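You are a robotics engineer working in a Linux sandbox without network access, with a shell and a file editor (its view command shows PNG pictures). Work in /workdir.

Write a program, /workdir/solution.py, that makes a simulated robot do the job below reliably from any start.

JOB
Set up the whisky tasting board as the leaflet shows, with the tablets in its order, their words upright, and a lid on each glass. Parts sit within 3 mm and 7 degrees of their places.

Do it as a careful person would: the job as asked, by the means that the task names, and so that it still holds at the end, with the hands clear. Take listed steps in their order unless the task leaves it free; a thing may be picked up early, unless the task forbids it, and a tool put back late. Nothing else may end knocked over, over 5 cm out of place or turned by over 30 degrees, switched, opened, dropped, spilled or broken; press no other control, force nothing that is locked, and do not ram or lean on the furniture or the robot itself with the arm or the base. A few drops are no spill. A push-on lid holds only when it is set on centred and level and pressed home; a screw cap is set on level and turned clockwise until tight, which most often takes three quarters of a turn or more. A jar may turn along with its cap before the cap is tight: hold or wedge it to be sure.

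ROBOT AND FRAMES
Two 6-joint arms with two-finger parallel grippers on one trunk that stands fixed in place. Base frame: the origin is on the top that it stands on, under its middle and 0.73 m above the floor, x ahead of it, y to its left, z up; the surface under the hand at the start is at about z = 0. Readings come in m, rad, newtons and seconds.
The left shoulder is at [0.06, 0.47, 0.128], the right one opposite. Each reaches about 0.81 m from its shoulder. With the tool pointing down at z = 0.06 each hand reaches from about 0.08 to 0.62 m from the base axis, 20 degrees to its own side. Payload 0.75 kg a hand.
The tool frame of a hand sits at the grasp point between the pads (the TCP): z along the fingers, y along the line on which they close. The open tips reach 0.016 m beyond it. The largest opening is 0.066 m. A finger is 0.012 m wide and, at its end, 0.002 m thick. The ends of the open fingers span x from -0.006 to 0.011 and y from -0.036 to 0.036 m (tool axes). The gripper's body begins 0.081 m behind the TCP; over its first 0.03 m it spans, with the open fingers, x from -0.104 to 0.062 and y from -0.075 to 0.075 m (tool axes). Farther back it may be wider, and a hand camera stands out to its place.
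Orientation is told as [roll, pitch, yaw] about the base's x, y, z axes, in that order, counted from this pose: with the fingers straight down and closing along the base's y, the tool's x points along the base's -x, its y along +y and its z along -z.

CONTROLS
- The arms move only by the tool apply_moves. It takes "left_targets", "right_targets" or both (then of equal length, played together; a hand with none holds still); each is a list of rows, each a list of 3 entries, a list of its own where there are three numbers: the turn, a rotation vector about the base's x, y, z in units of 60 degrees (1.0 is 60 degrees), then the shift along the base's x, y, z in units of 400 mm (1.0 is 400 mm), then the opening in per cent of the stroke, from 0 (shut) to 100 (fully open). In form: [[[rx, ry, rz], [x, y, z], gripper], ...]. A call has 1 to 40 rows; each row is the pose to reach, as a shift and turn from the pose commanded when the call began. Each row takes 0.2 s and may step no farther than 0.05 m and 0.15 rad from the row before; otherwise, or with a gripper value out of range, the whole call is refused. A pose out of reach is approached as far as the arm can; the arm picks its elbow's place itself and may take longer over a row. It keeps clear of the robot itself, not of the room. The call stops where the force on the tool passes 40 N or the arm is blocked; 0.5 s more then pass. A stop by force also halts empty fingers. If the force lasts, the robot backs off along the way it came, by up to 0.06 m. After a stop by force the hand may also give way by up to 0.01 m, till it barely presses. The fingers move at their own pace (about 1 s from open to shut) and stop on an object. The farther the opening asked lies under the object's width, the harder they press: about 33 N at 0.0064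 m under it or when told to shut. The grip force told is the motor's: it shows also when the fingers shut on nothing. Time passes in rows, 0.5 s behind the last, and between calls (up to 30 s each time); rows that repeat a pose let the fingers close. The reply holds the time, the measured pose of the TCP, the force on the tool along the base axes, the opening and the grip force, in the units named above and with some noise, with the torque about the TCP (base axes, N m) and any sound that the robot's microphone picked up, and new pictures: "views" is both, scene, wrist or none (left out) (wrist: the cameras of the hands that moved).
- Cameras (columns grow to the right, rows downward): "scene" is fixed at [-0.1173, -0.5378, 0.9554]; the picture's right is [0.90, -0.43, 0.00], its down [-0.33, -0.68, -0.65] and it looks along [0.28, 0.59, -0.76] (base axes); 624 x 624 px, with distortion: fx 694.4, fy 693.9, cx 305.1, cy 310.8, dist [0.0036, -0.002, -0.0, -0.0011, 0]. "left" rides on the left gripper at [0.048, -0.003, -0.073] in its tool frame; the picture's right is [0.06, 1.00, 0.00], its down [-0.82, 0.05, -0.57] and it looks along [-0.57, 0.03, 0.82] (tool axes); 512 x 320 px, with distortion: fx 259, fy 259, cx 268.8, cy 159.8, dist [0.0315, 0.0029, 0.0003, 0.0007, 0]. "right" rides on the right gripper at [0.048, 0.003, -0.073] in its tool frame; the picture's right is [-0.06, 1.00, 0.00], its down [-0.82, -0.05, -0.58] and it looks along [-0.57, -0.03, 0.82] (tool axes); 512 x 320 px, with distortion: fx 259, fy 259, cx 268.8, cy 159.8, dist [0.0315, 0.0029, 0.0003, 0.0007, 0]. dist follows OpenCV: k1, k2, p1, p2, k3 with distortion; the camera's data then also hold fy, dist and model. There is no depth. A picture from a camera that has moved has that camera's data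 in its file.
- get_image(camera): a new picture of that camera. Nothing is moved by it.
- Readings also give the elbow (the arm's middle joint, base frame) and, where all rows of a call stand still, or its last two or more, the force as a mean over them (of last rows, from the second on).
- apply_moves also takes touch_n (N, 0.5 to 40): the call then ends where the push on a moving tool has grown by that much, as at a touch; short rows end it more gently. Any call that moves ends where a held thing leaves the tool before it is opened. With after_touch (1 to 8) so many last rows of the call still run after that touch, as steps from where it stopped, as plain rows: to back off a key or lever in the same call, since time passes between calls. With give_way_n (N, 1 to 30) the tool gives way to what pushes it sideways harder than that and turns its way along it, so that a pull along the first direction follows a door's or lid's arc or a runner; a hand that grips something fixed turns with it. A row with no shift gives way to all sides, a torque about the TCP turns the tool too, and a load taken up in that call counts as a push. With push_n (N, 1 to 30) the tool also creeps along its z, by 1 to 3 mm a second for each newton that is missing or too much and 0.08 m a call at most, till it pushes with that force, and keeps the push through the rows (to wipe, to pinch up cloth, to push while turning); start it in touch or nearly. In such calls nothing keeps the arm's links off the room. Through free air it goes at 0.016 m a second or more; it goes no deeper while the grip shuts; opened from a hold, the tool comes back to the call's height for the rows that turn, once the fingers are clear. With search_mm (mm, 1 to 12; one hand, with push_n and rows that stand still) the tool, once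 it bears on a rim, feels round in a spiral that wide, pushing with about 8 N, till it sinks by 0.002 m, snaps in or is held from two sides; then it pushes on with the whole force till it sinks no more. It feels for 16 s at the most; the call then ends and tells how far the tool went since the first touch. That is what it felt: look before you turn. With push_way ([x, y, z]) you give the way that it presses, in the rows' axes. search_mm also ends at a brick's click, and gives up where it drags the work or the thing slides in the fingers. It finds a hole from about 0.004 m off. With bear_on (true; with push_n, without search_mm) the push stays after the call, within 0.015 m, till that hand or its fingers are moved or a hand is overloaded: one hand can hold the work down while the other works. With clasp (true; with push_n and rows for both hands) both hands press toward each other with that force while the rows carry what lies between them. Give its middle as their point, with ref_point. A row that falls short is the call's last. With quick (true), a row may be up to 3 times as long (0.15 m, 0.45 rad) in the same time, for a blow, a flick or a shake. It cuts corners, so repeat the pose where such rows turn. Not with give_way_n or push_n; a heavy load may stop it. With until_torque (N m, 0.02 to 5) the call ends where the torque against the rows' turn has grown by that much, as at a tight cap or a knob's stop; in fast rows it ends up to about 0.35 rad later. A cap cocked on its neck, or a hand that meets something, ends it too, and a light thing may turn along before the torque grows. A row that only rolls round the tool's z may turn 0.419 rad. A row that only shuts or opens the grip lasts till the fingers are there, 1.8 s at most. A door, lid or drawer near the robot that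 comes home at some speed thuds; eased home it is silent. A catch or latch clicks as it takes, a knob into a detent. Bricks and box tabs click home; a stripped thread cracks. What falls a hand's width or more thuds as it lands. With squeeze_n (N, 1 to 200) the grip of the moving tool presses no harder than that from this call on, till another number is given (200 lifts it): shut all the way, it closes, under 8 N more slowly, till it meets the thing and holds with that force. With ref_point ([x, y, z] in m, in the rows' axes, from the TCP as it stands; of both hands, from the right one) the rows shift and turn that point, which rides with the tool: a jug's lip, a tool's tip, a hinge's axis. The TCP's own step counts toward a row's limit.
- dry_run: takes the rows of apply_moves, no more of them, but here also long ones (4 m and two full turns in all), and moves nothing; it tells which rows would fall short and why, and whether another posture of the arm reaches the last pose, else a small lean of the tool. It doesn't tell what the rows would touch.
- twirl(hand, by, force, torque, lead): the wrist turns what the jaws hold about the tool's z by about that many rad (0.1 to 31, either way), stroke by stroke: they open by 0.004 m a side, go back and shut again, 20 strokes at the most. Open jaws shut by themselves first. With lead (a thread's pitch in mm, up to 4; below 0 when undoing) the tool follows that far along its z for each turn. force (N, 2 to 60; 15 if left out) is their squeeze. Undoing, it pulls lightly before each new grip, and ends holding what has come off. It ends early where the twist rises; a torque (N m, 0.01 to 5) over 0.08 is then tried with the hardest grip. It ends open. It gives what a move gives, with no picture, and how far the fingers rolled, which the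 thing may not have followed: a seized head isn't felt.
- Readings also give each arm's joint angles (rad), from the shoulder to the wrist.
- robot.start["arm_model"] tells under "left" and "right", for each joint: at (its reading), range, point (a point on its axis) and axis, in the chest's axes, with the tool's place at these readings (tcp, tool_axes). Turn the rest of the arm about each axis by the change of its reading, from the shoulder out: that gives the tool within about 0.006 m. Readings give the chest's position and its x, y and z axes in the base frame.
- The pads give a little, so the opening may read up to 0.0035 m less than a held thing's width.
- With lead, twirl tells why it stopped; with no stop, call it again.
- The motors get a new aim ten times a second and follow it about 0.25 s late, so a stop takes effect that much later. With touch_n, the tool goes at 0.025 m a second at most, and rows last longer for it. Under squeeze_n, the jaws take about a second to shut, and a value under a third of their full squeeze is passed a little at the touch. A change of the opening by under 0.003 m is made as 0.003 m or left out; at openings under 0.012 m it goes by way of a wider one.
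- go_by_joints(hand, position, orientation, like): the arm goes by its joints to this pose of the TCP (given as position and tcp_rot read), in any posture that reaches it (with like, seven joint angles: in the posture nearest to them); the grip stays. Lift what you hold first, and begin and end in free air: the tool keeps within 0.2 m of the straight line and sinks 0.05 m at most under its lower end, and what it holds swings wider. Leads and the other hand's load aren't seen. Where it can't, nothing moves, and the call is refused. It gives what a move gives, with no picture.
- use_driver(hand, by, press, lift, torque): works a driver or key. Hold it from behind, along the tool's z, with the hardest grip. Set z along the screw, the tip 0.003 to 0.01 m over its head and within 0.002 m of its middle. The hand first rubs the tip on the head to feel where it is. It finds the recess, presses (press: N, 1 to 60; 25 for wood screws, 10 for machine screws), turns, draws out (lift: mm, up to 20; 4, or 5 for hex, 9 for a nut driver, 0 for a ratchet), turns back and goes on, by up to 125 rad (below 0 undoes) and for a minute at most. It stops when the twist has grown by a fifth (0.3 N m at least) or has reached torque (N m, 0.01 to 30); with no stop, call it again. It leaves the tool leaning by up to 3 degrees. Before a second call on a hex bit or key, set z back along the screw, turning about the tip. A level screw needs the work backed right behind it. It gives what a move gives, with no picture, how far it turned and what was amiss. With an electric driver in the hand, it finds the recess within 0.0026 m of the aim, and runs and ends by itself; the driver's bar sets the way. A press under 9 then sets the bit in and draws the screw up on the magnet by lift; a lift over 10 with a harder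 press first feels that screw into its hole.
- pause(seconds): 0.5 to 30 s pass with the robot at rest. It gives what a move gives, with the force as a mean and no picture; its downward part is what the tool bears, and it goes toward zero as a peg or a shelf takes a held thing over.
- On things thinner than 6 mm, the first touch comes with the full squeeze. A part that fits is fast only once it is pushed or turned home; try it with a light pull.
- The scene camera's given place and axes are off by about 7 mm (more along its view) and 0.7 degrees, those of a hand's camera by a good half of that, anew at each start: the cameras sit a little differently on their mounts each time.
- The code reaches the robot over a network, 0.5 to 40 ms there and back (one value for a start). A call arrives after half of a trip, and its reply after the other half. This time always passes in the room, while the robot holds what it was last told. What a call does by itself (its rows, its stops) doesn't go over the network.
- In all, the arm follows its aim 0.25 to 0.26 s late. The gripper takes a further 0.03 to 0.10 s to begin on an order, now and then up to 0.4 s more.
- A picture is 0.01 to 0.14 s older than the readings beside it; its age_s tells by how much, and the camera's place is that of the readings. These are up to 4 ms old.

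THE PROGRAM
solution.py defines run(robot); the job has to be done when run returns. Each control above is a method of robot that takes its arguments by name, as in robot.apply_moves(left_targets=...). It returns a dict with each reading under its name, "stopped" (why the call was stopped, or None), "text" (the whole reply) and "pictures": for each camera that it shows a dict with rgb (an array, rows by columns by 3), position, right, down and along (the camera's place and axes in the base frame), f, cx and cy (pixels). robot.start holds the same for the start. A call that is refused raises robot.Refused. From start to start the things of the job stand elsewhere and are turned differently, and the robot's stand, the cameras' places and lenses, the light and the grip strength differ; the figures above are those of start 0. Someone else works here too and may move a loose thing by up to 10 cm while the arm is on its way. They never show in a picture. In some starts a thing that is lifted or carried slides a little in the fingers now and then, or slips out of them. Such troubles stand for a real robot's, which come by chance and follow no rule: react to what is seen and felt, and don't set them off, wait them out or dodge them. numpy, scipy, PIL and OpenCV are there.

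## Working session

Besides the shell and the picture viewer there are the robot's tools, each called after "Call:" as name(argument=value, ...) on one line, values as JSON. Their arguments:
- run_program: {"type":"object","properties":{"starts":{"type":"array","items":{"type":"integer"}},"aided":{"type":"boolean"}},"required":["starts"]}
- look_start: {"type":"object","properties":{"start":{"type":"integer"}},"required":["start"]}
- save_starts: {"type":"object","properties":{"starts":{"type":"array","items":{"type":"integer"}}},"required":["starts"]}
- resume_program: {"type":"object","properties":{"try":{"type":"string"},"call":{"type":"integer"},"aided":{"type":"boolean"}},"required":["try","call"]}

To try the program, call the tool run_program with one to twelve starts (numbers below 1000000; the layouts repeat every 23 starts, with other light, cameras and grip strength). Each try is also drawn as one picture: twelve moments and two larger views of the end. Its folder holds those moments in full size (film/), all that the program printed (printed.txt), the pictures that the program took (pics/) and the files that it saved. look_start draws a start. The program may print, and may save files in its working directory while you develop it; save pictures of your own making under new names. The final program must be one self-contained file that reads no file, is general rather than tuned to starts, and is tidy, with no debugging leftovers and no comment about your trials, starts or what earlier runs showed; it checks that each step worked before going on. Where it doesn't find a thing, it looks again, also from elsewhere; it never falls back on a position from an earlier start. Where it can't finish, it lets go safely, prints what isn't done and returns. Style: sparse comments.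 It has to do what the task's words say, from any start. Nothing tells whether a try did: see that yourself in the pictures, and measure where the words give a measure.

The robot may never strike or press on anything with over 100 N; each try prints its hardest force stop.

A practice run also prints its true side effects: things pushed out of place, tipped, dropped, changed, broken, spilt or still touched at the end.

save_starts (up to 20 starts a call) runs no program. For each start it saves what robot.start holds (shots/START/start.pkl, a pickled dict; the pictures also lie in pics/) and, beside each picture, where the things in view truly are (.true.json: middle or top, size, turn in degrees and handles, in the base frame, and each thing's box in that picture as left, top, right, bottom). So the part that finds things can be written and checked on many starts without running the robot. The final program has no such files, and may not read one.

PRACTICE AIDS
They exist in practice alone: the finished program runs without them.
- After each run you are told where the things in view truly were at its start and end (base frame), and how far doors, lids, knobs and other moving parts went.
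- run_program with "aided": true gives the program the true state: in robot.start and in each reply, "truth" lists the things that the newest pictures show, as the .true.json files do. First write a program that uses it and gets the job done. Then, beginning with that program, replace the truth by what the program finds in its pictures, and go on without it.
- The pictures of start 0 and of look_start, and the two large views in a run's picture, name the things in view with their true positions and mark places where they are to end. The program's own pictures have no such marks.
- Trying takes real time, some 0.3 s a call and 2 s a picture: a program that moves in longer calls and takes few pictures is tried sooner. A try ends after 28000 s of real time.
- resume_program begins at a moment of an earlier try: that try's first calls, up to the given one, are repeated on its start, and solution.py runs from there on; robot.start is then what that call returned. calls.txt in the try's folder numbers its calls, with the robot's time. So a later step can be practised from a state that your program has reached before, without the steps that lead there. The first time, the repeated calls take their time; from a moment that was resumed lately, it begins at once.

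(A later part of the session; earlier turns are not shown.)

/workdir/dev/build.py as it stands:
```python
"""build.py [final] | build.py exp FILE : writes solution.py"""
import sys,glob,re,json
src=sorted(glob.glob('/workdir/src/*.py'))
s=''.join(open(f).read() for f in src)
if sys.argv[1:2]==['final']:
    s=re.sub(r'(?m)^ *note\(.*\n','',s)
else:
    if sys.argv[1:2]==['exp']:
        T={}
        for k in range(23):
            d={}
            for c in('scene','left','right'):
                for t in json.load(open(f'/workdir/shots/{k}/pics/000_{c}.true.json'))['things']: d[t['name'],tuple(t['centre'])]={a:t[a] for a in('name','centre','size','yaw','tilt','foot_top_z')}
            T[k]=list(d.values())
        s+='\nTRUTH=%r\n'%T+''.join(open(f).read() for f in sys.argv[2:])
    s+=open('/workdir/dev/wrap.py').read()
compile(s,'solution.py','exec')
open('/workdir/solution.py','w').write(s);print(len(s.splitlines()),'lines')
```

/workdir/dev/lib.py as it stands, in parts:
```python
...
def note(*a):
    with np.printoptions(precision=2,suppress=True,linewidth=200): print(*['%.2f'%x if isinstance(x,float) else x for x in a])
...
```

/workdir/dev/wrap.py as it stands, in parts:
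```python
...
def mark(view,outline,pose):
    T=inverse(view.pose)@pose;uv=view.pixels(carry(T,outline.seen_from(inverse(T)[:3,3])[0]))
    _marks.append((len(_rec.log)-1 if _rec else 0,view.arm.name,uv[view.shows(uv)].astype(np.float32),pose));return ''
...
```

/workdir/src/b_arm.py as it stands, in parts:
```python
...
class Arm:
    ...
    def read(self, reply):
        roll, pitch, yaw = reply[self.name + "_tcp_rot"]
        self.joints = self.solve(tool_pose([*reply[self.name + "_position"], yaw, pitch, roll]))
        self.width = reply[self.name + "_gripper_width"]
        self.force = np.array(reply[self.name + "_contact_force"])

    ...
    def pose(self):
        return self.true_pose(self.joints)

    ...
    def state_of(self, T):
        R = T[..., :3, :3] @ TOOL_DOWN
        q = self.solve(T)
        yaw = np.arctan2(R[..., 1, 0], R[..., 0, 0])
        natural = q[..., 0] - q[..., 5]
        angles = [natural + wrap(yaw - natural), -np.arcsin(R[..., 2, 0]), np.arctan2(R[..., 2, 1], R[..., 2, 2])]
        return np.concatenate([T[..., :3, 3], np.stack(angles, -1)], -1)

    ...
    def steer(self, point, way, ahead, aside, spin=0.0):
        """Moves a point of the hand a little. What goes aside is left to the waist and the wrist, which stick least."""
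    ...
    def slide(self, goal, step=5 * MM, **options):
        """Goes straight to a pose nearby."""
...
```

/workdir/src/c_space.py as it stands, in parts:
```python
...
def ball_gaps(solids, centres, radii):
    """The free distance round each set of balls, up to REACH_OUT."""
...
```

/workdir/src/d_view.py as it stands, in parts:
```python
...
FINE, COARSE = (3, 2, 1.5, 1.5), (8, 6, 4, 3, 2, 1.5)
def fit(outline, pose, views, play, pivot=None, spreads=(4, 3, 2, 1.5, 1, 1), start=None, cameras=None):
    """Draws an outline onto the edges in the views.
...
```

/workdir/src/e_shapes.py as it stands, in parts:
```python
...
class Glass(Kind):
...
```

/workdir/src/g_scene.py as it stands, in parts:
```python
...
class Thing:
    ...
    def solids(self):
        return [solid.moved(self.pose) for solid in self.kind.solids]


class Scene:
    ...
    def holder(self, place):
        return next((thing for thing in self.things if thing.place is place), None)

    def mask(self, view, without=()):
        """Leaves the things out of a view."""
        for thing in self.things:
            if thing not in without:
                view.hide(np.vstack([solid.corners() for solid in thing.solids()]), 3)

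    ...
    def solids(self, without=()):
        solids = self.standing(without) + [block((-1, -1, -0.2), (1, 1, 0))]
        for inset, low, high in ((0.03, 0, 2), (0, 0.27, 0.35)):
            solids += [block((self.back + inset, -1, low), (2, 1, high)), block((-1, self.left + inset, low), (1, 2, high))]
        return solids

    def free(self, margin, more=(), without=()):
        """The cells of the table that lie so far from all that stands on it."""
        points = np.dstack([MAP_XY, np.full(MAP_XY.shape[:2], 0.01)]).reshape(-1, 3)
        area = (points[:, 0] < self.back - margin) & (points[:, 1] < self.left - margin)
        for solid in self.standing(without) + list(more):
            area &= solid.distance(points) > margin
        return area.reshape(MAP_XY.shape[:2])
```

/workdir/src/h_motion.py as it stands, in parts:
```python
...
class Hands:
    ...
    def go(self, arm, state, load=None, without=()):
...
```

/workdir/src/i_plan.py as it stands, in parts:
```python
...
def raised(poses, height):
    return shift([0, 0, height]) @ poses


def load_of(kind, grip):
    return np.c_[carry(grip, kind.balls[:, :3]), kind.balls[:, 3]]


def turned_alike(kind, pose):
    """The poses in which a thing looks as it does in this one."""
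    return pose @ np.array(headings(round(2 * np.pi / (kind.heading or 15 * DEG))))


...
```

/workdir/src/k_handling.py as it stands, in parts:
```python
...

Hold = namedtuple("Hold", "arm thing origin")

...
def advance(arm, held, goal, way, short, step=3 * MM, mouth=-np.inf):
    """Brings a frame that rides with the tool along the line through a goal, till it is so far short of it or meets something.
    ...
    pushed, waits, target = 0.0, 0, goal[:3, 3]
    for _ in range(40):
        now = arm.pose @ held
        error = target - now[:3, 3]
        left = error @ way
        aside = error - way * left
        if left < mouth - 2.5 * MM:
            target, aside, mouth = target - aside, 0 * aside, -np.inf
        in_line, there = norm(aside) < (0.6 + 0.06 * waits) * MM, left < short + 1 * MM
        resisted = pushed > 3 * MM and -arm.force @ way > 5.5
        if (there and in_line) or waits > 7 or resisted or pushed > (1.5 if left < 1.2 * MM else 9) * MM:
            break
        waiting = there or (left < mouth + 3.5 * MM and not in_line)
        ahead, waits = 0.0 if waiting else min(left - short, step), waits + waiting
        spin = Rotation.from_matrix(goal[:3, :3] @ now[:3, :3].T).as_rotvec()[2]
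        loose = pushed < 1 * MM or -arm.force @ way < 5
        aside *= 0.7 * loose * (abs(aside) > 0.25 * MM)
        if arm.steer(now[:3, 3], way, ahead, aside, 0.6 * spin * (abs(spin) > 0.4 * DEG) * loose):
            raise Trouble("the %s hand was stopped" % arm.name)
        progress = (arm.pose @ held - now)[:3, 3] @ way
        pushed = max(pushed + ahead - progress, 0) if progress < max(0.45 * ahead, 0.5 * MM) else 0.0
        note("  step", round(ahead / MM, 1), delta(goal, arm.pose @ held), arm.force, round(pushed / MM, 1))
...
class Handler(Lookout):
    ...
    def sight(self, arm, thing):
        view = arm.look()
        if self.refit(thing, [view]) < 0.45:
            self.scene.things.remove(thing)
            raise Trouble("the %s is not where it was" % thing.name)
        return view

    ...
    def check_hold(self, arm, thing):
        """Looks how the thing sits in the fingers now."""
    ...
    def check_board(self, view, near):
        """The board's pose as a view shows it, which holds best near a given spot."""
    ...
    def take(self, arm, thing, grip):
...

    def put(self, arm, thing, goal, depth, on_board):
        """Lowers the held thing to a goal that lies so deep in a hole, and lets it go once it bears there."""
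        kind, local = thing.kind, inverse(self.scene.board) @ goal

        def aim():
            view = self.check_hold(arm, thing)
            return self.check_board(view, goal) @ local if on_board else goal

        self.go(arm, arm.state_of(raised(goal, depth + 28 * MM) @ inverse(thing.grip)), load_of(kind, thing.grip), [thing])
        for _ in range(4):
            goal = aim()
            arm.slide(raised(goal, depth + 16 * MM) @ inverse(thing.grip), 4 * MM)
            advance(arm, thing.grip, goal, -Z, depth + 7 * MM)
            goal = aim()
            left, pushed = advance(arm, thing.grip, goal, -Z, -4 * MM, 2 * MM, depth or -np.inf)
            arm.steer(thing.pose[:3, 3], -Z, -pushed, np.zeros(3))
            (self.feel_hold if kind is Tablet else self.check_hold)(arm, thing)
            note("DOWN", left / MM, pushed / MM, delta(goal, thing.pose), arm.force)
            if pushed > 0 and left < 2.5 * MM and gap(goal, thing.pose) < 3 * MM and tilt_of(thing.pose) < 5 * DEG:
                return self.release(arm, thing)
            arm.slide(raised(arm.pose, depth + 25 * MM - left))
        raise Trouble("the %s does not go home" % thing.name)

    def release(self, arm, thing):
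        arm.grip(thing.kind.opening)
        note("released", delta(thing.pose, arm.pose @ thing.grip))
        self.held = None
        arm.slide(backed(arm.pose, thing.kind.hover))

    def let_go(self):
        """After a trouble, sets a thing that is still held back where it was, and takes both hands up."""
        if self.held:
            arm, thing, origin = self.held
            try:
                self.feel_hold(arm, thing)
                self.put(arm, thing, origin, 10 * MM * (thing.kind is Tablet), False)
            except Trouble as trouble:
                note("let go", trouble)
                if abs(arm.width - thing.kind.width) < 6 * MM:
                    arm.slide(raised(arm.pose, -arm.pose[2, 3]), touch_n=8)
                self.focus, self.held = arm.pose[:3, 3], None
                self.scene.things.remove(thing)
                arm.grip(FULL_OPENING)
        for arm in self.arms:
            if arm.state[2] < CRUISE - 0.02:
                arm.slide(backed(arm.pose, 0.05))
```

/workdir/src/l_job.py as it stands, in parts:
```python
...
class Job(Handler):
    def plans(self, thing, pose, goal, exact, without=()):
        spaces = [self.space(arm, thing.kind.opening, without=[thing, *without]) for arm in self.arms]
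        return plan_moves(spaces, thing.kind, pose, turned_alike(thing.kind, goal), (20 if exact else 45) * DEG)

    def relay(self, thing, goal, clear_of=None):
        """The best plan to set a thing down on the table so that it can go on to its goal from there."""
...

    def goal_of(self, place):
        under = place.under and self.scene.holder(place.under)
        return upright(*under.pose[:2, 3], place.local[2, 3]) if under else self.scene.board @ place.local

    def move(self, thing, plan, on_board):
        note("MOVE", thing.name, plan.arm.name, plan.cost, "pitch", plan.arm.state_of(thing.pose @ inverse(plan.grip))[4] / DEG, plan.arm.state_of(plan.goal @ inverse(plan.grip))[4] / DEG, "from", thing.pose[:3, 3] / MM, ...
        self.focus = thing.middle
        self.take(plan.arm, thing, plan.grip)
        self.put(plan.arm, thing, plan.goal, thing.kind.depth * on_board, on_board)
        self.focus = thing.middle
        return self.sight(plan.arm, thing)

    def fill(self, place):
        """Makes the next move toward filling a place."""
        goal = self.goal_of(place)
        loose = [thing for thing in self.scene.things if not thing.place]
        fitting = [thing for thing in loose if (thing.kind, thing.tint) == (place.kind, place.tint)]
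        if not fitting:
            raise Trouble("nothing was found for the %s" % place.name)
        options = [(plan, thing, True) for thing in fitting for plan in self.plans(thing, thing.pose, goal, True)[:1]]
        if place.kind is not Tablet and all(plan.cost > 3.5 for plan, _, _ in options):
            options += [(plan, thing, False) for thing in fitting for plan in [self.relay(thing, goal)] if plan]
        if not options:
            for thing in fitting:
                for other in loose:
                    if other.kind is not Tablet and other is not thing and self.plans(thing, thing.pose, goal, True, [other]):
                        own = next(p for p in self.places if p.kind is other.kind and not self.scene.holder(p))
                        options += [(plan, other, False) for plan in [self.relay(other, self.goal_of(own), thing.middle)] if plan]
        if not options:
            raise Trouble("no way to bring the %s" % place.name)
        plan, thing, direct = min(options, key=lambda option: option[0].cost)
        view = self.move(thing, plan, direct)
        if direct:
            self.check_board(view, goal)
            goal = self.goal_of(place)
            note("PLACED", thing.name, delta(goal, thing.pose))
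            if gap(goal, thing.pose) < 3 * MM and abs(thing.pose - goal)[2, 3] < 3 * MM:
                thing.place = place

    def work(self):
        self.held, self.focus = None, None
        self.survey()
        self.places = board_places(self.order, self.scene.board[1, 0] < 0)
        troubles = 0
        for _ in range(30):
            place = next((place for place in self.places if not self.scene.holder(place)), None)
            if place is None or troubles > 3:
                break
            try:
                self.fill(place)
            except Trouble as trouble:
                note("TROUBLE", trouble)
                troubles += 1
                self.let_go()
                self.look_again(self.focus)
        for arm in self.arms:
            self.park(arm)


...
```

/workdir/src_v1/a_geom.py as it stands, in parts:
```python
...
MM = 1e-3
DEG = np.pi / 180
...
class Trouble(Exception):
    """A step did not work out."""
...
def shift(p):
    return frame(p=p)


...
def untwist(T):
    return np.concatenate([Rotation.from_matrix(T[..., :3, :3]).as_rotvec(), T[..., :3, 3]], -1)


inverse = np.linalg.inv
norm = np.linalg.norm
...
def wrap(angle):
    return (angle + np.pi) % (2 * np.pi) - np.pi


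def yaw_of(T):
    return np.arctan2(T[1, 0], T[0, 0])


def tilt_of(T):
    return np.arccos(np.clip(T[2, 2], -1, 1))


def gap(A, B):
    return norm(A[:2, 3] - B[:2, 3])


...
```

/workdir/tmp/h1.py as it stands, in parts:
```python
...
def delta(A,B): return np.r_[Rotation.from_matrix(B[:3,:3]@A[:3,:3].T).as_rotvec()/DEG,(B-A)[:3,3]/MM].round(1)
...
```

```bash
cd /workdir && python3 - <<'E'
p='src/k_handling.py';s=open(p).read()
s=s.replace('''        in_line, there = norm(aside) < (0.6 + 0.06 * waits) * MM, left < short + 1 * MM
        resisted = pushed > 3 * MM and -arm.force @ way > 5.5
        if (there and in_line) or waits > 7 or resisted or pushed > (1.5 if left < 1.2 * MM else 9) * MM:
            break
        waiting = there or (left < mouth + 3.5 * MM and not in_line)
''','''        in_line, there = norm(aside) < (0.6 + 0.06 * waits) * MM or waits > 5, left < short + 1 * MM
        resisted = pushed > 3 * MM and -arm.force @ way > 5.5
        if (there and in_line) or resisted or pushed > (1.5 if left < 1.2 * MM else 9) * MM:
            break
        waiting = there or (0 < left - mouth < 4 * MM and not in_line)
''')
a=s.index('    def put(');b=s.index('    def release(')
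s=s[:a]+'''    def locate(self, view, place, goal):
        """Where a view puts a goal on the board. A lid goes by the rim of its glass."""
        scene, local = self.scene, inverse(self.scene.board) @ goal
        glass = place.under and scene.holder(place.under)
        scene.mask(view, [glass])
        bare = copy.deepcopy(view.free)
        board = self.check_board(view, goal)
        if not glass:
            return board @ local
        view.free, pose = bare, board @ place.under.local
        found = fit(Glass.outline, pose, [view], (0.05, 0.05, 0.05, 1, 1, 0.3), spreads=FINE)
        note("rim", found.support, found.count, delta(pose, found.pose), mark(view, Glass.outline, found.pose))
        return shift((found.pose - pose)[:3, 3] * [1, 1, 0]) @ board @ local

    def put(self, arm, thing, goal, depth, place=None):
        """Lowers the held thing to a goal that lies so deep in a hole, and lets it go once it bears there."""
        kind, local = thing.kind, inverse(self.scene.board) @ goal

        def aim():
            view = self.check_hold(arm, thing)
            return self.locate(view, place, self.scene.board @ local) if place else goal

        self.go(arm, arm.state_of(raised(goal, depth + 28 * MM) @ inverse(thing.grip)), load_of(kind, thing.grip), [thing])
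        for nudge in NUDGES:
            spot = aim()
            arm.slide(raised(spot, depth + 16 * MM) @ inverse(thing.grip), 4 * MM)
            advance(arm, thing.grip, spot, -Z, depth + 7 * MM)
            spot = shift(spot[:3, :3] @ nudge) @ aim()
            left, pushed = advance(arm, thing.grip, spot, -Z, -6 * MM, 2 * MM, depth or -np.inf)
            arm.steer(thing.pose[:3, 3], -Z, -pushed, np.zeros(3))
            (self.feel_hold if kind is Tablet else self.check_hold)(arm, thing)
            height = max(left, (thing.pose - spot)[2, 3] - 1.5 * MM)
            note("DOWN", left / MM, pushed / MM, delta(spot, thing.pose), arm.force)
            if pushed > 0 and height < (0.45 * depth or 8 * MM) and gap(spot, thing.pose) < 5 * MM and tilt_of(thing.pose) < 6 * DEG:
                return self.release(arm, thing)
            arm.slide(raised(arm.pose, depth + 25 * MM - left))
        raise Trouble("the %s does not go home" % thing.name)

'''+s[b:]
s=s.replace("10 * MM * (thing.kind is Tablet), False)","10 * MM * (thing.kind is Tablet))")
s=s.replace('''Hold = namedtuple''','''NUDGES = np.array([0 * X, 0 * X, Y, -Y, X, -X]) * 1.2 * MM

Hold = namedtuple''')
s=s.replace("copy.deepcopy(view.free)","view.free.copy()")
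open(p,'w').write(s)
p='src/l_job.py';s=open(p).read()
a=s.index('    def goal_of(');b=s.index('    def work(')
s=s[:a]+'''    def goal_of(self, place):
        return self.scene.board @ place.local

    def move(self, thing, plan, place):
        note("MOVE", thing.name, plan.arm.name, plan.cost, "pitch", plan.arm.state_of(thing.pose @ inverse(plan.grip))[4] / DEG, plan.arm.state_of(plan.goal @ inverse(plan.grip))[4] / DEG, "from", thing.pose[:3, 3] / MM, "to", plan.goal[:3, 3] / MM, bool(place))
        self.focus = thing.middle
        self.take(plan.arm, thing, plan.grip)
        self.put(plan.arm, thing, plan.goal, thing.kind.depth if place else 0, place)
        self.focus = thing.middle
        view = self.sight(plan.arm, thing)
        if place:
            self.check_board(view, plan.goal)
            self.settle(thing, place)

    def settle(self, thing, place):
        """Counts a thing as placed if it shows in the place; the hole then fixes it better than sight does."""
        goal = self.goal_of(place)
        goal = min(turned_alike(thing.kind, goal), key=lambda T: abs(wrap(yaw_of(T) - yaw_of(thing.pose))))
        error = abs(untwist(inverse(goal) @ thing.pose))
        note("PLACED", thing.name, delta(goal, thing.pose))
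        if norm(error[3:5]) < 6 * MM and error[5] < 6 * MM and norm(error[:3 if thing.kind.heading else 2]) < 5 * DEG:
            thing.pose, thing.place = goal, place

    def fill(self, place):
        """Makes the next move toward filling a place."""
        goal = self.goal_of(place)
        loose = [thing for thing in self.scene.things if not thing.place]
        fitting = [thing for thing in loose if (thing.kind, thing.tint) == (place.kind, place.tint)]
        if not fitting:
            raise Trouble("nothing was found for the %s" % place.name)
        balls = load_of(place.kind, goal)
        squatters = [thing for thing in loose if ball_gaps(thing.solids(), balls[None, :, :3], balls[:, 3])[0] < 0]
        fitting = [thing for thing in fitting if not set(squatters) - {thing}]
        options = [(plan, thing, place) for thing in fitting for plan in self.plans(thing, thing.pose, goal, True)[:1]]
        if place.kind is not Tablet and all(plan.cost > 3.5 for plan, _, _ in options):
            options += [(plan, thing, None) for thing in fitting for plan in [self.relay(thing, goal)] if plan]
        if not options:
            blockers = [(other, thing.middle) for thing in fitting for other in loose
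                        if other is not thing and self.plans(thing, thing.pose, goal, True, [other])]
            for other, spot in blockers + [(other, goal[:3, 3]) for other in squatters]:
                if other.kind is not Tablet:
                    own = next(p for p in self.places if p.kind is other.kind and not self.scene.holder(p))
                    options += [(plan, other, None) for plan in [self.relay(other, self.goal_of(own), spot)] if plan]
        if not options:
            raise Trouble("no way to bring the %s" % place.name)
        plan, thing, place = min(options, key=lambda option: option[0].cost)
        self.move(thing, plan, place)

'''+s[b:]
s=s.replace("troubles > 3","troubles > 1")
open(p,'w').write(s)
E
python3 dev/build.py
cat > dev/sum.py <<'E'
"""sum.py RUNPREFIX : one line per event"""
import sys,glob,re
for d in sorted(glob.glob(f'/workdir/runs/{sys.argv[1]}*')):
    out=[]
    try: N=open(d+'/notes.txt').read().splitlines()
    except Exception: print(d,'no notes');continue
    for l in N:
        w=l.split()
        if len(w)<2: continue
        if w[1]=='MOVE': out.append('%s:%s%s%s'%(w[0],w[2][:3],'' if w[-1]=='True' else '~','R' if ' right ' in l else ''))
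        elif w[1]=='DOWN': out.append('v%.0f'%float(w[2]))
        elif w[1] in('TROUBLE','STOPPED','let'): out.append('\n   ['+l[:150]+']')
        elif w[1]=='in' and w[2]=='hand':
            v=list(map(float,re.search(r'\[(.*?)\]',l).group(1).split()));r=sum(x*x for x in v[:3])**.5;t=sum(x*x for x in v[3:])**.5
            if r>4 or t>3.5: out.append('<%s slid %.0fdeg %.0fmm s%s>'%(w[0],r,t,l.split('[')[0].split()[-2]))
        elif w[1]=='refit':
            v=list(map(float,re.findall(r'\[(.*?)\]',l)[1].split()));t=sum(x*x for x in v[3:5])**.5;s=max(eval('['+re.findall(r'\[(.*?)\]',l)[0]+']'))
            if t>5 or s<.6: out.append('<%s refit %.0fmm s%.2f>'%(w[0],t,s))
        elif 'Error' in l or 'Traceback' in l or 'Trouble:' in l: out.append('\n   !!'+l)
    print(d.split('/')[-1],' '.join(out))
E
python3 dev/sum.py 013
```

```text
1797 lines
013_start18 69:yel v1 113:red v-1 155:gla~ v0 182:blu v0 226:gla v1 268:gla v0 312:gla v0 346:gla v-0 384:lid v4 v-2 441:lid v-3 477:lid~R v1 <519 refit 6mm s1.00> 519:lid v-1 558:jug v1
013_start3 68:yel v13 v-1 131:red v-1 173:blu v-0 215:gla v-2 256:gla v-0 296:gla <306 slid 3deg 4mm s0.83> v9 v8 v-0 371:gla v-3 410:gla <423 slid 2deg 4mm s0.81> v0 446:lid v-2 476:lid v22 v22 v22 v22 
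   [527 TROUBLE the lid does not go home] v-1 559:lid v22 v22 v22 v22 
   [612 TROUBLE the lid does not go home] v-0 <644 refit 9mm s1.00> 644:lid v23 v23 v23 v23 
   [695 TROUBLE the lid does not go home] v-1 728:lid v24 v24 v23 <777 slid 12deg 4mm s0.90> v23 
   [778 TROUBLE the lid does not go home] v1
013_start9 68:yel v-1 119:red v3 <161 slid 2deg 5mm s1.00> v-1 187:blu v-0 233:gla v0 270:gla~R <279 refit 2mm s0.55> <284 slid 6deg 4mm s0.63> v4 v3 v4 v4 
   [362 TROUBLE the glass does not go home] <377 slid 5deg 3mm s0.55> v2 <394 refit 9mm s0.78> 394:gla~R <396 refit 1mm s0.52> <404 refit 7mm s0.53> <407 slid 5deg 6mm s0.62> v-0 433:gla v-1 472:gla~ <485 slid 4deg 8mm s0.55> v1 506:gla v-0 547:lid v-1 583:lid v0 620:lid v-0 663:jug~R v2 695:jug v8 v1
```

Call:
run_program(starts=[48,50,51,52,53,54])

```text
start 48: the program ran to its end; ended at 676 s after 479 calls; force stops 0; side effects: none; picture: runs/014_start48/film.png
truly, at the start (base frame, m): tasting board middle [0.394, 0.156, 0.012], turned 81.0 degrees; nosing glass middle [0.338, 0.487, 0.063], turned -76.0 degrees; nosing lid middle [0.258, 0.497, 0.013], turned 104.0 degrees; yellow tablet middle [0.263, 0.27, 0.027], turned -90.0 degrees; nosing glass middle [0.452, 0.462, 0.063], turned -20.0 degrees; nosing lid middle [0.183, 0.208, 0.013], turned 29.0 degrees; red tablet middle [0.263, 0.2, 0.027], turned -90.0 degrees; nosing glass middle [0.352, -0.113, 0.063], turned 111.0 degrees; nosing lid middle [0.148, -0.077, 0.013], turned -18.0 degrees; blue tablet middle [0.263, 0.34, 0.027], turned -90.0 degrees; little jug middle [0.221, 0.066, 0.034], turned -163.0 degrees; perished seal middle [0.458, -0.49, 0.004], turned 90.0 degrees; optic top middle [0.458, -0.41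, 0.01], turned 90.0 degrees; new seal middle [0.328, -0.49, 0.004], turned 90.0 degrees; sight glass middle [0.458, -0.33, 0.026], turned 90.0 degrees; optic leaflet middle [0.627, -0.37, 0.133], turned -90.0 degrees
truly, at the end (base frame, m): tasting board middle [0.393, 0.156, 0.012], turned 81.0 degrees; nosing glass middle [0.368, 0.116, 0.077], turned -86.0 degrees; nosing lid middle [0.355, 0.035, 0.145], turned 111.0 degrees; yellow tablet middle [0.413, 0.026, 0.031], turned -99.0 degrees; nosing glass middle [0.355, 0.036, 0.077], turned -14.0 degrees; nosing lid middle [0.367, 0.115, 0.145], turned 33.0 degrees; red tablet middle [0.425, 0.104, 0.031], turned -99.0 degrees; nosing glass middle [0.381, 0.195, 0.077], turned 111.0 degrees; nosing lid middle [0.38, 0.194, 0.145], turned -11.0 degrees; blue tablet middle [0.438, 0.185, 0.031], turned -99.0 degrees; little jug middle [0.414, 0.287, 0.048], turned 81.0 degrees; new seal middle [0.328, -0.49, 0.004], turned 90.0 degrees; optic top middle [0.458, -0.41, 0.01], turned 90.0 degrees; sight glass middle [0.458, -0.33, 0.026], turned 90.0 degrees; perished seal middle [0.458, -0.49, 0.004], turned 90.0 degrees; scrap tray middle [0.328, -0.235, 0.011], turned -90.0 degrees

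start 50: the program ran to its end; ended at 710 s after 417 calls; force stops 0; side effects: none; picture: runs/014_start50/film.png
truly, at the start (base frame, m): tasting board middle [0.341, 0.132, 0.012], turned -108.0 degrees; nosing glass middle [0.279, 0.446, 0.063], turned 151.0 degrees; nosing lid middle [0.14, 0.278, 0.013], turned -107.0 degrees; yellow tablet middle [0.213, 0.27, 0.027], turned -90.0 degrees; nosing glass middle [0.412, 0.443, 0.063], turned 141.0 degrees; nosing lid middle [0.142, -0.101, 0.013], turned 105.0 degrees; red tablet middle [0.213, 0.2, 0.027], turned -90.0 degrees; nosing glass middle [0.405, -0.171, 0.063], turned 120.0 degrees; nosing lid middle [0.128, 0.1, 0.013], turned -160.0 degrees; blue tablet middle [0.213, 0.34, 0.027], turned -90.0 degrees; little jug middle [0.314, -0.108, 0.034], turned -73.0 degrees; perished seal middle [0.408, -0.49, 0.004], turned 90.0 degrees; optic top middle [0.408, -0.41, 0.01], turned 90.0 degrees; sight glass middle [0.408, -0.33, 0.026], turned 90.0 degrees; optic leaflet middle [0.577, -0.37, 0.133], turned -90.0 degrees; corked nut middle [0.408, -0.26, 0.021], turned 90.0 degrees
truly, at the end (base frame, m): tasting board middle [0.341, 0.133, 0.012], turned -108.0 degrees; nosing glass middle [0.347, 0.094, 0.077], turned 162.0 degrees; nosing lid middle [0.14, 0.278, 0.013], turned -107.0 degrees; yellow tablet middle [0.342, 0.263, 0.031], turned -108.0 degrees; nosing glass middle [0.372, 0.17, 0.077], turned 140.0 degrees; nosing lid middle [0.142, -0.101, 0.013], turned 105.0 degrees; red tablet middle [0.317, 0.187, 0.031], turned -108.0 degrees; nosing glass middle [0.405, -0.171, 0.063], turned 120.0 degrees; nosing lid middle [0.128, 0.1, 0.013], turned -160.0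 degrees; blue tablet middle [0.292, 0.111, 0.031], turned -108.0 degrees; little jug middle [0.314, -0.108, 0.034], turned -73.0 degrees; optic top middle [0.408, -0.41, 0.01], turned 90.0 degrees; sight glass middle [0.408, -0.33, 0.026], turned 90.0 degrees; perished seal middle [0.408, -0.49, 0.004], turned 90.0 degrees; optic leaflet middle [0.577, -0.37, 0.133], turned -90.0 degrees; corked nut middle [0.408, -0.26, 0.021], turned 90.0 degrees

start 51: the program ran to its end; ended at 818 s after 574 calls; force stops 0; side effects: none; picture: runs/014_start51/film.png
truly, at the start (base frame, m): tasting board middle [0.446, 0.225, 0.012], turned -95.0 degrees; nosing glass middle [0.116, 0.338, 0.063], turned -98.0 degrees; nosing lid middle [0.298, 0.019, 0.013], turned 59.0 degrees; yellow tablet middle [0.263, 0.32, 0.027], turned -90.0 degrees; nosing glass middle [0.297, 0.133, 0.063], turned -51.0 degrees; nosing lid middle [0.349, -0.068, 0.013], turned 73.0 degrees; red tablet middle [0.263, 0.25, 0.027], turned -90.0 degrees; nosing glass middle [0.43, -0.119, 0.063], turned 73.0 degrees; nosing lid middle [0.465, -0.008, 0.013], turned -150.0 degrees; blue tablet middle [0.263, 0.39, 0.027], turned -90.0 degrees; little jug middle [0.106, 0.108, 0.034], turned -158.0 degrees; scrap tray middle [0.328, -0.185, 0.011], turned -90.0 degrees; corked nut middle [0.458, -0.21, 0.021], turned 90.0 degrees; sight glass middle [0.458, -0.28, 0.026], turned 90.0 degrees; tasting board leaflet middle [0.627, 0.21, 0.133], turned -90.0 degrees; optic top middle [0.458, -0.36, 0.01], turned 90.0 degrees
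truly, at the end (base frame, m): tasting board middle [0.446, 0.225, 0.012], turned -95.0 degrees; nosing glass middle [0.468, 0.268, 0.077], turned -31.0 degrees; nosing lid middle [0.461, 0.189, 0.145], turned 55.0 degrees; yellow tablet middle [0.416, 0.352, 0.031], turned -95.0 degrees; nosing glass middle [0.461, 0.189, 0.077], turned -56.0 degrees; nosing lid middle [0.468, 0.266, 0.145], turned 66.0 degrees; red tablet middle [0.41, 0.273, 0.031], turned -95.0 degrees; nosing glass middle [0.473, 0.349, 0.077], turned 85.0 degrees; nosing lid middle [0.474, 0.349, 0.145], turned -140.0 degrees; blue tablet middle [0.403, 0.193, 0.031], turned -94.0 degrees; little jug middle [0.436, 0.092, 0.048], turned -95.0 degrees; new seal middle [0.328, -0.44, 0.004], turned 90.0 degrees; perished seal middle [0.458, -0.44, 0.004], turned 90.0 degrees; optic top middle [0.458, -0.36, 0.01], turned 90.0 degrees; sight glass middle [0.458, -0.28, 0.026], turned 90.0 degrees; optic leaflet middle [0.627, -0.32, 0.133], turned -90.0 degrees

start 52: the program ran to its end; ended at 707 s after 517 calls; force stops 0; side effects: none; picture: runs/014_start52/film.png
truly, at the start (base frame, m): tasting board middle [0.33, 0.178, 0.012], turned -96.0 degrees; nosing glass middle [0.097, 0.23, 0.063], turned 129.0 degrees; nosing lid middle [0.233, -0.046, 0.013], turned 51.0 degrees; yellow tablet middle [0.213, 0.27, 0.027], turned -90.0 degrees; nosing glass middle [0.414, 0.437, 0.063], turned 63.0 degrees; nosing lid middle [0.197, 0.098, 0.013], turned -170.0 degrees; red tablet middle [0.213, 0.2, 0.027], turned -90.0 degrees; nosing glass middle [0.388, -0.148, 0.063], turned 52.0 degrees; nosing lid middle [0.105, 0.105, 0.013], turned -159.0 degrees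; blue tablet middle [0.213, 0.34, 0.027], turned -90.0 degrees; little jug middle [0.138, -0.156, 0.034], turned -163.0 degrees; tasting board leaflet middle [0.554, 0.141, 0.133], turned -93.0 degrees; scrap tray middle [0.278, -0.235, 0.011], turned -90.0 degrees; corked nut middle [0.408, -0.26, 0.021], turned 90.0 degrees; sight glass middle [0.408, -0.33, 0.026], turned 90.0 degrees
truly, at the end (base frame, m): tasting board middle [0.331, 0.178, 0.012], turned -96.0 degrees; nosing glass middle [0.352, 0.221, 0.077], turned 124.0 degrees; nosing lid middle [0.362, 0.302, 0.145], turned 39.0 degrees; yellow tablet middle [0.304, 0.307, 0.031], turned -96.0 degrees; nosing glass middle [0.344, 0.143, 0.077], turned 58.0 degrees; nosing lid middle [0.343, 0.142, 0.145], turned -174.0 degrees; red tablet middle [0.295, 0.227, 0.031], turned -96.0 degrees; nosing glass middle [0.362, 0.302, 0.077], turned 64.0 degrees; nosing lid middle [0.351, 0.222, 0.145], turned -161.0 degrees; blue tablet middle [0.287, 0.147, 0.031], turned -96.0 degrees; little jug middle [0.317, 0.045, 0.048], turned -96.0 degrees; optic top middle [0.408, -0.41, 0.01], turned 90.0 degrees; sight glass middle [0.408, -0.33, 0.026], turned 90.0 degrees; perished seal middle [0.408, -0.49, 0.004], turned 90.0 degrees; optic leaflet middle [0.577, -0.37, 0.133], turned -90.0 degrees; corked nut middle [0.408, -0.26, 0.021], turned 90.0 degrees

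start 53: the program ran to its end; ended at 643 s after 469 calls; force stops 0; side effects: none; picture: runs/014_start53/film.png
truly, at the start (base frame, m): tasting board middle [0.374, 0.216, 0.012], turned -86.0 degrees; nosing glass middle [0.326, 0.461, 0.063], turned -33.0 degrees; nosing lid middle [0.211, 0.128, 0.013], turned -159.0 degrees; yellow tablet middle [0.213, 0.32, 0.027], turned -90.0 degrees; nosing glass middle [0.487, 0.445, 0.063], turned 63.0 degrees; nosing lid middle [0.257, -0.002, 0.013], turned -122.0 degrees; red tablet middle [0.213, 0.25, 0.027], turned -90.0 degrees; nosing glass middle [0.364, -0.014, 0.063], turned -17.0 degrees; nosing lid middle [0.428, -0.143, 0.013], turned -159.0 degrees; blue tablet middle [0.213, 0.39, 0.027], turned -90.0 degrees; little jug middle [0.131, 0.033, 0.034], turned -149.0 degrees; perished seal middle [0.408, -0.44, 0.004], turned 90.0 degrees; optic top middle [0.408, -0.36, 0.01], turned 90.0 degrees; new seal middle [0.278, -0.44, 0.004], turned 90.0 degrees; optic leaflet middle [0.577, -0.32, 0.133], turned -90.0 degrees; sight glass middle [0.408, -0.28, 0.026], turned 90.0 degrees
truly, at the end (base frame, m): tasting board middle [0.375, 0.215, 0.012], turned -86.0 degrees; nosing glass middle [0.39, 0.262, 0.077], turned -44.0 degrees; nosing lid middle [0.394, 0.183, 0.145], turned -153.0 degrees; yellow tablet middle [0.326, 0.337, 0.031], turned -86.0 degrees; nosing glass middle [0.394, 0.182, 0.077], turned 68.0 degrees; nosing lid middle [0.39, 0.263, 0.145], turned -112.0 degrees; red tablet middle [0.332, 0.257, 0.031], turned -86.0 degrees; nosing glass middle [0.383, 0.342, 0.077], turned -13.0 degrees; nosing lid middle [0.384, 0.343, 0.145], turned -157.0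 degrees; blue tablet middle [0.337, 0.177, 0.031], turned -86.0 degrees; little jug middle [0.385, 0.082, 0.048], turned -84.0 degrees; perished seal middle [0.408, -0.44, 0.004], turned 90.0 degrees; optic top middle [0.408, -0.36, 0.01], turned 90.0 degrees; sight glass middle [0.408, -0.28, 0.026], turned 90.0 degrees; optic leaflet middle [0.577, -0.32, 0.133], turned -90.0 degrees; corked nut middle [0.408, -0.21, 0.021], turned 90.0 degrees

start 54: the program ran to its end; ended at 708 s after 500 calls; force stops 0; side effects: none; picture: runs/014_start54/film.png
truly, at the start (base frame, m): tasting board middle [0.402, 0.234, 0.012], turned -91.0 degrees; nosing glass middle [0.389, 0.53, 0.063], turned 76.0 degrees; nosing lid middle [0.124, 0.221, 0.013], turned 126.0 degrees; yellow tablet middle [0.263, 0.32, 0.027], turned -90.0 degrees; nosing glass middle [0.306, 0.484, 0.063], turned 173.0 degrees; nosing lid middle [0.421, -0.152, 0.013], turned 0.0 degrees; red tablet middle [0.263, 0.25, 0.027], turned -90.0 degrees; nosing glass middle [0.516, -0.03, 0.063], turned 104.0 degrees; nosing lid middle [0.328, -0.013, 0.013], turned 112.0 degrees; blue tablet middle [0.263, 0.39, 0.027], turned -90.0 degrees; little jug middle [0.273, 0.084, 0.034], turned -148.0 degrees; perished seal middle [0.458, -0.44, 0.004], turned 90.0 degrees; optic top middle [0.458, -0.36, 0.01], turned 90.0 degrees; sight glass middle [0.458, -0.28, 0.026], turned 90.0 degrees; optic leaflet middle [0.627, -0.32, 0.133], turned -90.0 degrees; corked nut middle [0.458, -0.21, 0.021], turned 90.0 degrees
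truly, at the end (base frame, m): tasting board middle [0.402, 0.234, 0.012], turned -91.0 degrees; nosing glass middle [0.42, 0.279, 0.077], turned 74.0 degrees; nosing lid middle [0.418, 0.199, 0.145], turned 124.0 degrees; yellow tablet middle [0.363, 0.359, 0.031], turned -91.0 degrees; nosing glass middle [0.419, 0.199, 0.077], turned 172.0 degrees; nosing lid middle [0.42, 0.36, 0.145], turned 15.0 degrees; red tablet middle [0.362, 0.279, 0.031], turned -91.0 degrees; nosing glass middle [0.421, 0.36, 0.077], turned 118.0 degrees; nosing lid middle [0.42, 0.28, 0.145], turned 108.0 degrees; blue tablet middle [0.361, 0.199, 0.031], turned -91.0 degrees; little jug middle [0.4, 0.101, 0.048], turned -90.0 degrees; new seal middle [0.328, -0.44, 0.004], turned 90.0 degrees; perished seal middle [0.458, -0.44, 0.004], turned 90.0 degrees; optic top middle [0.458, -0.36, 0.01], turned 90.0 degrees; sight glass middle [0.458, -0.28, 0.026], turned 90.0 degrees; optic leaflet middle [0.627, -0.32, 0.133], turned -90.0 degrees
```

```bash
cd /workdir; python3 dev/sum.py 014; grep -h "PLACED" runs/014_start{48,51}/notes.txt | cut -c1-100; grep -h " rim" runs/014_start51/notes.txt; cat runs/014_start48/printed.txt | head; ls runs/014_start48
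```

```text
014_start48 68:yel <85 slid 7deg 4mm s1.00> v-2 114:red v-1 148:blu <160 slid 1deg 6mm s1.00> v-0 184:gla v-0 226:gla v0 266:gla~R v-2 301:gla <314 slid 3deg 4mm s0.74> v-0 338:lid v-1 370:lid v-1 402:lid v-0 442:jug v2
014_start50 69:yel v-2 109:red v-1 147:blu v0 184:gla 
   [194 STOPPED left stopped in row 7 (left hand): the held thing left the tool; the commanded pose is now the measured one] 
   [194 TROUBLE lifting the glass was stopped] 
   [194 let go the glass is not in the fingers] 210:gla v-0 249:gla v8 <307 slid 2deg 7mm s0.81> v3 v8 
   [358 TROUBLE the glass is not in the fingers] 
   [358 let go the glass is not in the fingers]
014_start51 69:yel v-2 107:red v-0 146:blu v-1 187:gla v1 223:gla 
   [235 STOPPED left stopped in row 6 (left hand): the held thing left the tool; the commanded pose is now the measured one] 
   [235 TROUBLE the left arm was stopped on its way] 
   [235 let go the glass is not in the fingers] 251:gla v-3 295:gla~R v-0 326:gla v-6 <373 slid 1deg 6mm s0.86> v0 398:lid v-1 430:lid~R v-0 <459 refit 6mm s1.00> 459:lid v-1 491:lid <528 slid 4deg 1mm s1.00> v-2 531:jug v2
014_start52 70:yel v-0 109:red v-0 149:blu v-0 199:gla v-0 236:gla v0 270:gla~R v1 304:gla v0 339:lid v-1 372:lid v-1 413:lid v-0 445:jugR v1 v1
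014_start53 68:yel v-1 109:red v-1 151:blu v-1 190:gla v-1 223:gla v0 259:gla v0 297:lid v0 329:lid v-0 363:lid~R v-0 398:lid v-1 435:jug v2
014_start54 67:yel v-0 103:red v-2 140:blu v-0 180:gla v0 218:gla v0 253:gla~R <256 refit 2mm s0.49> v3 289:gla v0 323:lid v-0 355:lid v-1 389:lid~R v-0 <420 refit 8mm s0.97> 420:lid v-0 457:jug v2
114 PLACED yellow tablet [ 0.3 -1.   0.8  0.5  0.5 -0.2]
148 PLACED red tablet [ 0.3  0.1 -0.2  0.2 -0.5 -1. ]
184 PLACED blue tablet [-0.1 -0.4 -0.2  0.4  0.6 -0.1]
226 PLACED glass [ 0.3  0.1  0.3  0.2  1.3 -1.2]
266 PLACED glass [-0.9  0.1 -0.4  0.  -1.5 -1.6]
338 PLACED glass [-0.3  0.1 -0.1  0.1 -0.3 -1.2]
370 PLACED lid [ 1.   0.   0.5  0.4  0.9 -1.5]
402 PLACED lid [-0.3  0.1 -0.1 -0.7 -0.4 -2.1]
442 PLACED lid [ 1.1 -1.3  0.5  0.4  1.  -1.4]
478 PLACED jug [-0.3  0.2  0.4 -0.3 -0.5  1.7]
107 PLACED yellow tablet [-0.7 -1.  -1.1  1.1 -0.3 -1.1]
146 PLACED red tablet [-0.5 -0.8 -0.4  0.4 -0.4 -0. ]
187 PLACED blue tablet [-0.3 -0.2  0.1  0.2  0.6 -0.5]
223 PLACED glass [-0.4 -0.4  0.3  0.8 -1.4 -1.4]
295 PLACED glass [-0.3 -0.2  0.1  1.  -1.3 -0.8]
398 PLACED glass [-0.8 -0.1  0.  -0.3 -1.8 -1.5]
430 PLACED lid [-0.2  0.9  0.2 -0.1 -0.6 -1.1]
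491 PLACED lid [-0.6  1.2 -0.1  0.5 -2.4 -1.4]
531 PLACED lid [ 2.7  3.4  0.2  0.1  0.6 -0.5]
573 PLACED jug [ 0.1 -0.2  0.1  1.6 -0.9  1.5]
412 rim 0.85 33 [-0.  -0.   0.  -0.6 -0.4 -0.1] 
417 rim 0.44 6 [ 0.  -0.   0.  -0.3 -0.7 -0. ] 
471 rim 0.81 12 [ 0.   0.  -0.   0.9 -0.4 -0. ] 
476 rim 0.43 7 [ 0.  -0.   0.  -0.1 -1.5 -0. ] 
507 rim 0.82 49 [-0.  -0.   0.  -0.3  0.8 -0.2] 
511 rim 0.79 26 [-0.   0.   0.  -0.1  0.7 -0.2] 
calls.txt
film
film.png
log.pkl
marks.pkl
notes.txt
pics
printed.txt
solution.py
```

```bash
cd /workdir && awk '($1>=184 && $1<=250) || $1>=249' runs/014_start50/notes.txt | grep -v "  step\|slid?\|board" | cut -c1-150 | head -60; echo; awk '($1>=223 && $1<=270)' runs/014_start51/notes.txt | grep -v "  step\|slid?\|board" | cut -c1-150
```

```text
184 refit blue tablet [1.0, 1.0] 48 [ 0.1  0.  -0.1 -0.1  0.1 -0.7] 
184 PLACED blue tablet [-0.2 -0.4 -0.1 -0.1  0.1  0. ]
184 MOVE glass left 0.01 pitch 0.00 0.18 from [275.4  447.22  -0.42] to [345.05  94.6   14.  ] True
186 refit glass [0.87, 0.87] 86 [ 0.1  0.1  0.   1.1 -0.4 -1.6] 
192 refit glass [0.89, 0.9] 84 [-0.1 -0.1 -0.   0.1 -0.1  1.4] 
192 bias [ 0.1 -0.1 -0.   0.2  0.3 -0. ] in tool [ 0.   0.6 -0.2  0.8  0.6 -1.7]
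193 gripped 55.60 11.30 [-0.2 -0.6 -0.3 -0.9 -0.1 -1.2]
194 STOPPED left stopped in row 7 (left hand): the held thing left the tool; the commanded pose is now the measured one
194 TROUBLE lifting the glass was stopped
194 let go the glass is not in the fingers
210 refit glass [0.87, 0.87] 358 [-0.   0.3 -0.  -0.5 -0.6  0. ] 
210 refit lid [0.82, 0.84] 191 [-0.   0.1  0.  -0.2 -0.  -0.9] 
210 found? glass [276. 439.] 0.54 0.83
210 STATE red tablet[314 189   9] blue tablet[290 112   9] yellow tablet[339 265   9] glass[408 444   0] glass[ 403 -170    1] lid[125 101  -1] lid[ 1
210 MOVE glass left 0.01 pitch 0.00 -0.08 from [274.8  440.55  -0.8 ] to [345.05  94.6   14.  ] True
212 refit glass [0.88, 0.88] 86 [-0.   0.  -0.   0.3 -0.5 -1.4] 
219 refit glass [0.9, 0.9] 85 [-0.1 -0.4  0.1  1.2 -0.1  1.7] 
219 bias [ 0.2 -0.1  0.   0.3  0.4 -0. ] in tool [-0.1 -0.1  0.1 -1.1  0.4 -2.4]
220 gripped 53.60 11.50 [-0.  -0.1  0.2 -0.3  0.3 -1.1]
222 in hand glass 0.95 99 [-0.1 -0.1  0.   0.1 -0.1 -0.1] 53.60 
224 in hand glass 0.92 99 [ 0.1 -0.1  0.   0.2  0.2  0.1] 53.60 
227 in hand glass 0.84 99 [-0.1  0.  -0.  -0.  -0.3 -0.1] 53.60 
246 in hand glass 0.80 100 [ 0.3  0.2  0.  -0.2  0.4  0.1] 53.60 
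246 DOWN -0.30 1.89 [-0.2 -0.3  0.2  0.4 -0.2 -0.2] [-0.3  0.7  5. ]
247 released [ 0.1  0.1 -0.  -0.3 -0.1  0. ]
249 refit glass [0.89, 0.89] 86 [ 0.2 -0.   0.1  0.1  0.3 -1. ] 
249 PLACED glass [-0.  -0.3  0.4  0.5  0.5 -0.9]
249 MOVE glass left 0.09 pitch -0.00 0.04 from [408.39 443.69   0.21] to [369.54 170.76  14.  ] True
251 refit glass [0.86, 0.88] 86 [ 0.1 -0.1 -0.   0.4 -0.3 -1.5] 
261 refit glass [0.84, 0.83] 83 [-0.3 -0.4  0.2  0.9 -1.   1.3] 
261 bias [-0.3 -0.1  0.   0.4 -0.8 -0.2] in tool [-0.6 -0.3 -0.5 -1.3  1.4 -2.8]
262 gripped 55.30 12.20 [-0.4  0.2 -0.3  0.   0.4 -1.6]
264 in hand glass 0.90 100 [-0.1  0.1  0.   0.2 -0.2  0. ] 55.30 
266 in hand glass 0.86 100 [ 0.   0.  -0.  -0.1  0.1 -0. ] 55.30 
270 in hand glass 0.90 100 [-0.1  0.  -0.   0.  -0.3 -0. ] 55.30 
283 in hand glass 0.92 92 [ 1.8 -0.4  0.   0.7  2.1  0.7] 55.30 
283 DOWN 8.20 3.50 [ 1.3 -0.1 -0.2 -0.3  0.8  9.5] [ 0.4 -3.1  2.6]
285 in hand glass 0.91 93 [-0.4 -0.2 -0.   0.1 -0.5  0. ] 55.10 
288 in hand glass 0.94 92 [-0.  -0.   0.   0.1 -0.   0. ] 55.10 
307 in hand glass 0.81 68 [ 1.7 -0.2 -0.1  0.9  0.2  7. ] 51.80 
307 DOWN 2.66 4.00 [ 0.9 -0.2 -0.3  0.3  2.   9.6] [-0.2  0.4 -0.1]
309 in hand glass 0.79 68 [ 0.2  0.1 -0.  -0.1  0.4 -0.1] 51.80 
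313 in hand glass 0.81 68 [-0.  -0.1  0.   0.1 -0.   0.1] 51.80 
332 in hand glass 0.56 68 [-0.8 -0.5  0.1  1.6 -1.8  0.2] 50.90 
332 DOWN 7.84 3.51 [-1.8 -0.8  0.1  1.  -3.4  8.4] [-3.7  0.8  0.4]
334 in hand glass 0.58 67 [ 0.5 -0.3  0.   0.5  0.6  0.3] 50.90 
342 in hand glass 0.60 67 [-0.5  0.2  0.  -0.3 -0.6  0.1] 50.90 
358 TROUBLE the glass is not in the fingers
358 let go the glass is not in the fingers
375 refit lid [0.83, 0.82] 341 [-0.1  0.1  0.  -0.  -0.1  0.2] 
375 refit lid [0.99, 0.8] 113 [ 0.2 -0.1  0.  -1.3 -1.4  0.2] 
375 refit lid [0.89, 0.9] 134 [ 0.  -0.  -0.  -1.4  0.5 -0.5] 
375 refit jug [0.93, 0.93] 215 [-0.3  0.2  1.  -0.1 -0.   0.1] 
375 found? glass [306. -62.] 0.28 0.21
375 lying? glass [546. -56.] 30 0.26 0.34
375 lying? glass [561.  -8.] 33 0.25 0.36
375 lying? glass [549. 145.] 4 0.24 0.43
375 lying? glass [555. 178.] 25 0.24 0.32
375 STATE red tablet[314 189   9] blue tablet[290 112   9] yellow tablet[339 265   9] glass[ 403 -170    1] lid[125 101   0] lid[ 139 -101    0] lid[1
416 refit glass [0.86, 0.86] 502 [-0.2 -0.1  0.1  0.1 -0.3  0.6] 

223 refit glass [0.82, 0.82] 86 [ 0.2  0.1  0.1  0.7 -0.3 -3.1] 
223 PLACED glass [-0.4 -0.4  0.3  0.8 -1.4 -1.4]
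223 MOVE glass left 1.50 pitch 20.00 20.17 from [120.57 335.85  -2.04] to [472.28 263.83  14.  ] True
225 refit glass [0.94, 0.94] 70 [-0.   0.  -0.   1.3  0.9 -0.9] 
231 refit glass [0.84, 0.85] 63 [ 0.  -0.   0.   0.5 -0.1  1.4] 
231 bias [-0.1  0.3 -0.  -0.6 -0.2  0. ] in tool [-0.6  1.1 -0.1  2.   1.1  0.1]
232 gripped 55.10 10.40 [-1.  -0.7  0.1 -0.5  0.2  0. ]
234 in hand glass 0.85 79 [-0.  -0.1  0.   0.1 -0.1 -0.1] 55.10 
235 STOPPED left stopped in row 6 (left hand): the held thing left the tool; the commanded pose is now the measured one
235 TROUBLE the left arm was stopped on its way
235 let go the glass is not in the fingers
251 refit lid [0.93, 0.91] 136 [-0.  -0.   0.   1.4 -1.8 -0. ] 
251 refit lid [0.92, 0.91] 272 [-0.1 -0.  -0.   1.4 -1.4  1.4] 
251 refit jug [0.86, 0.85] 605 [-0.5 -0.  -0.1  0.1 -0.9 -0.2] 
251 found? glass [129. 316.] 0.60 0.84
251 STATE red tablet[415 269   9] yellow tablet[422 349   9] blue tablet[407 189   9] glass[465 184  14] glass[ 430 -123    0] lid[351 -73  -1] lid[30
251 MOVE glass left 1.45 pitch 20.00 20.09 from [127.93 316.31  -2.09] to [472.28 263.83  14.  ] True
253 refit glass [0.89, 0.89] 72 [-0.   0.  -0.   0.   0.2 -0.9] 
260 refit glass [0.8, 0.8] 63 [ 0.   0.   0.   0.4 -0.   1.5] 
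260 bias [-0.2  0.4 -0.  -0.9 -0.3  0.1] in tool [-0.3  0.4 -0.1  0.2  0.4 -2.2]
261 gripped 54.60 10.80 [-0.2 -0.4  0.1 -1.3 -0.1 -0.7]
263 in hand glass 0.93 79 [-0.1  0.   0.  -0.4  0.2 -0.1] 54.60 
265 in hand glass 0.94 79 [ 0.1 -0.1  0.   0.2  0.2 -0. ] 54.60 
```

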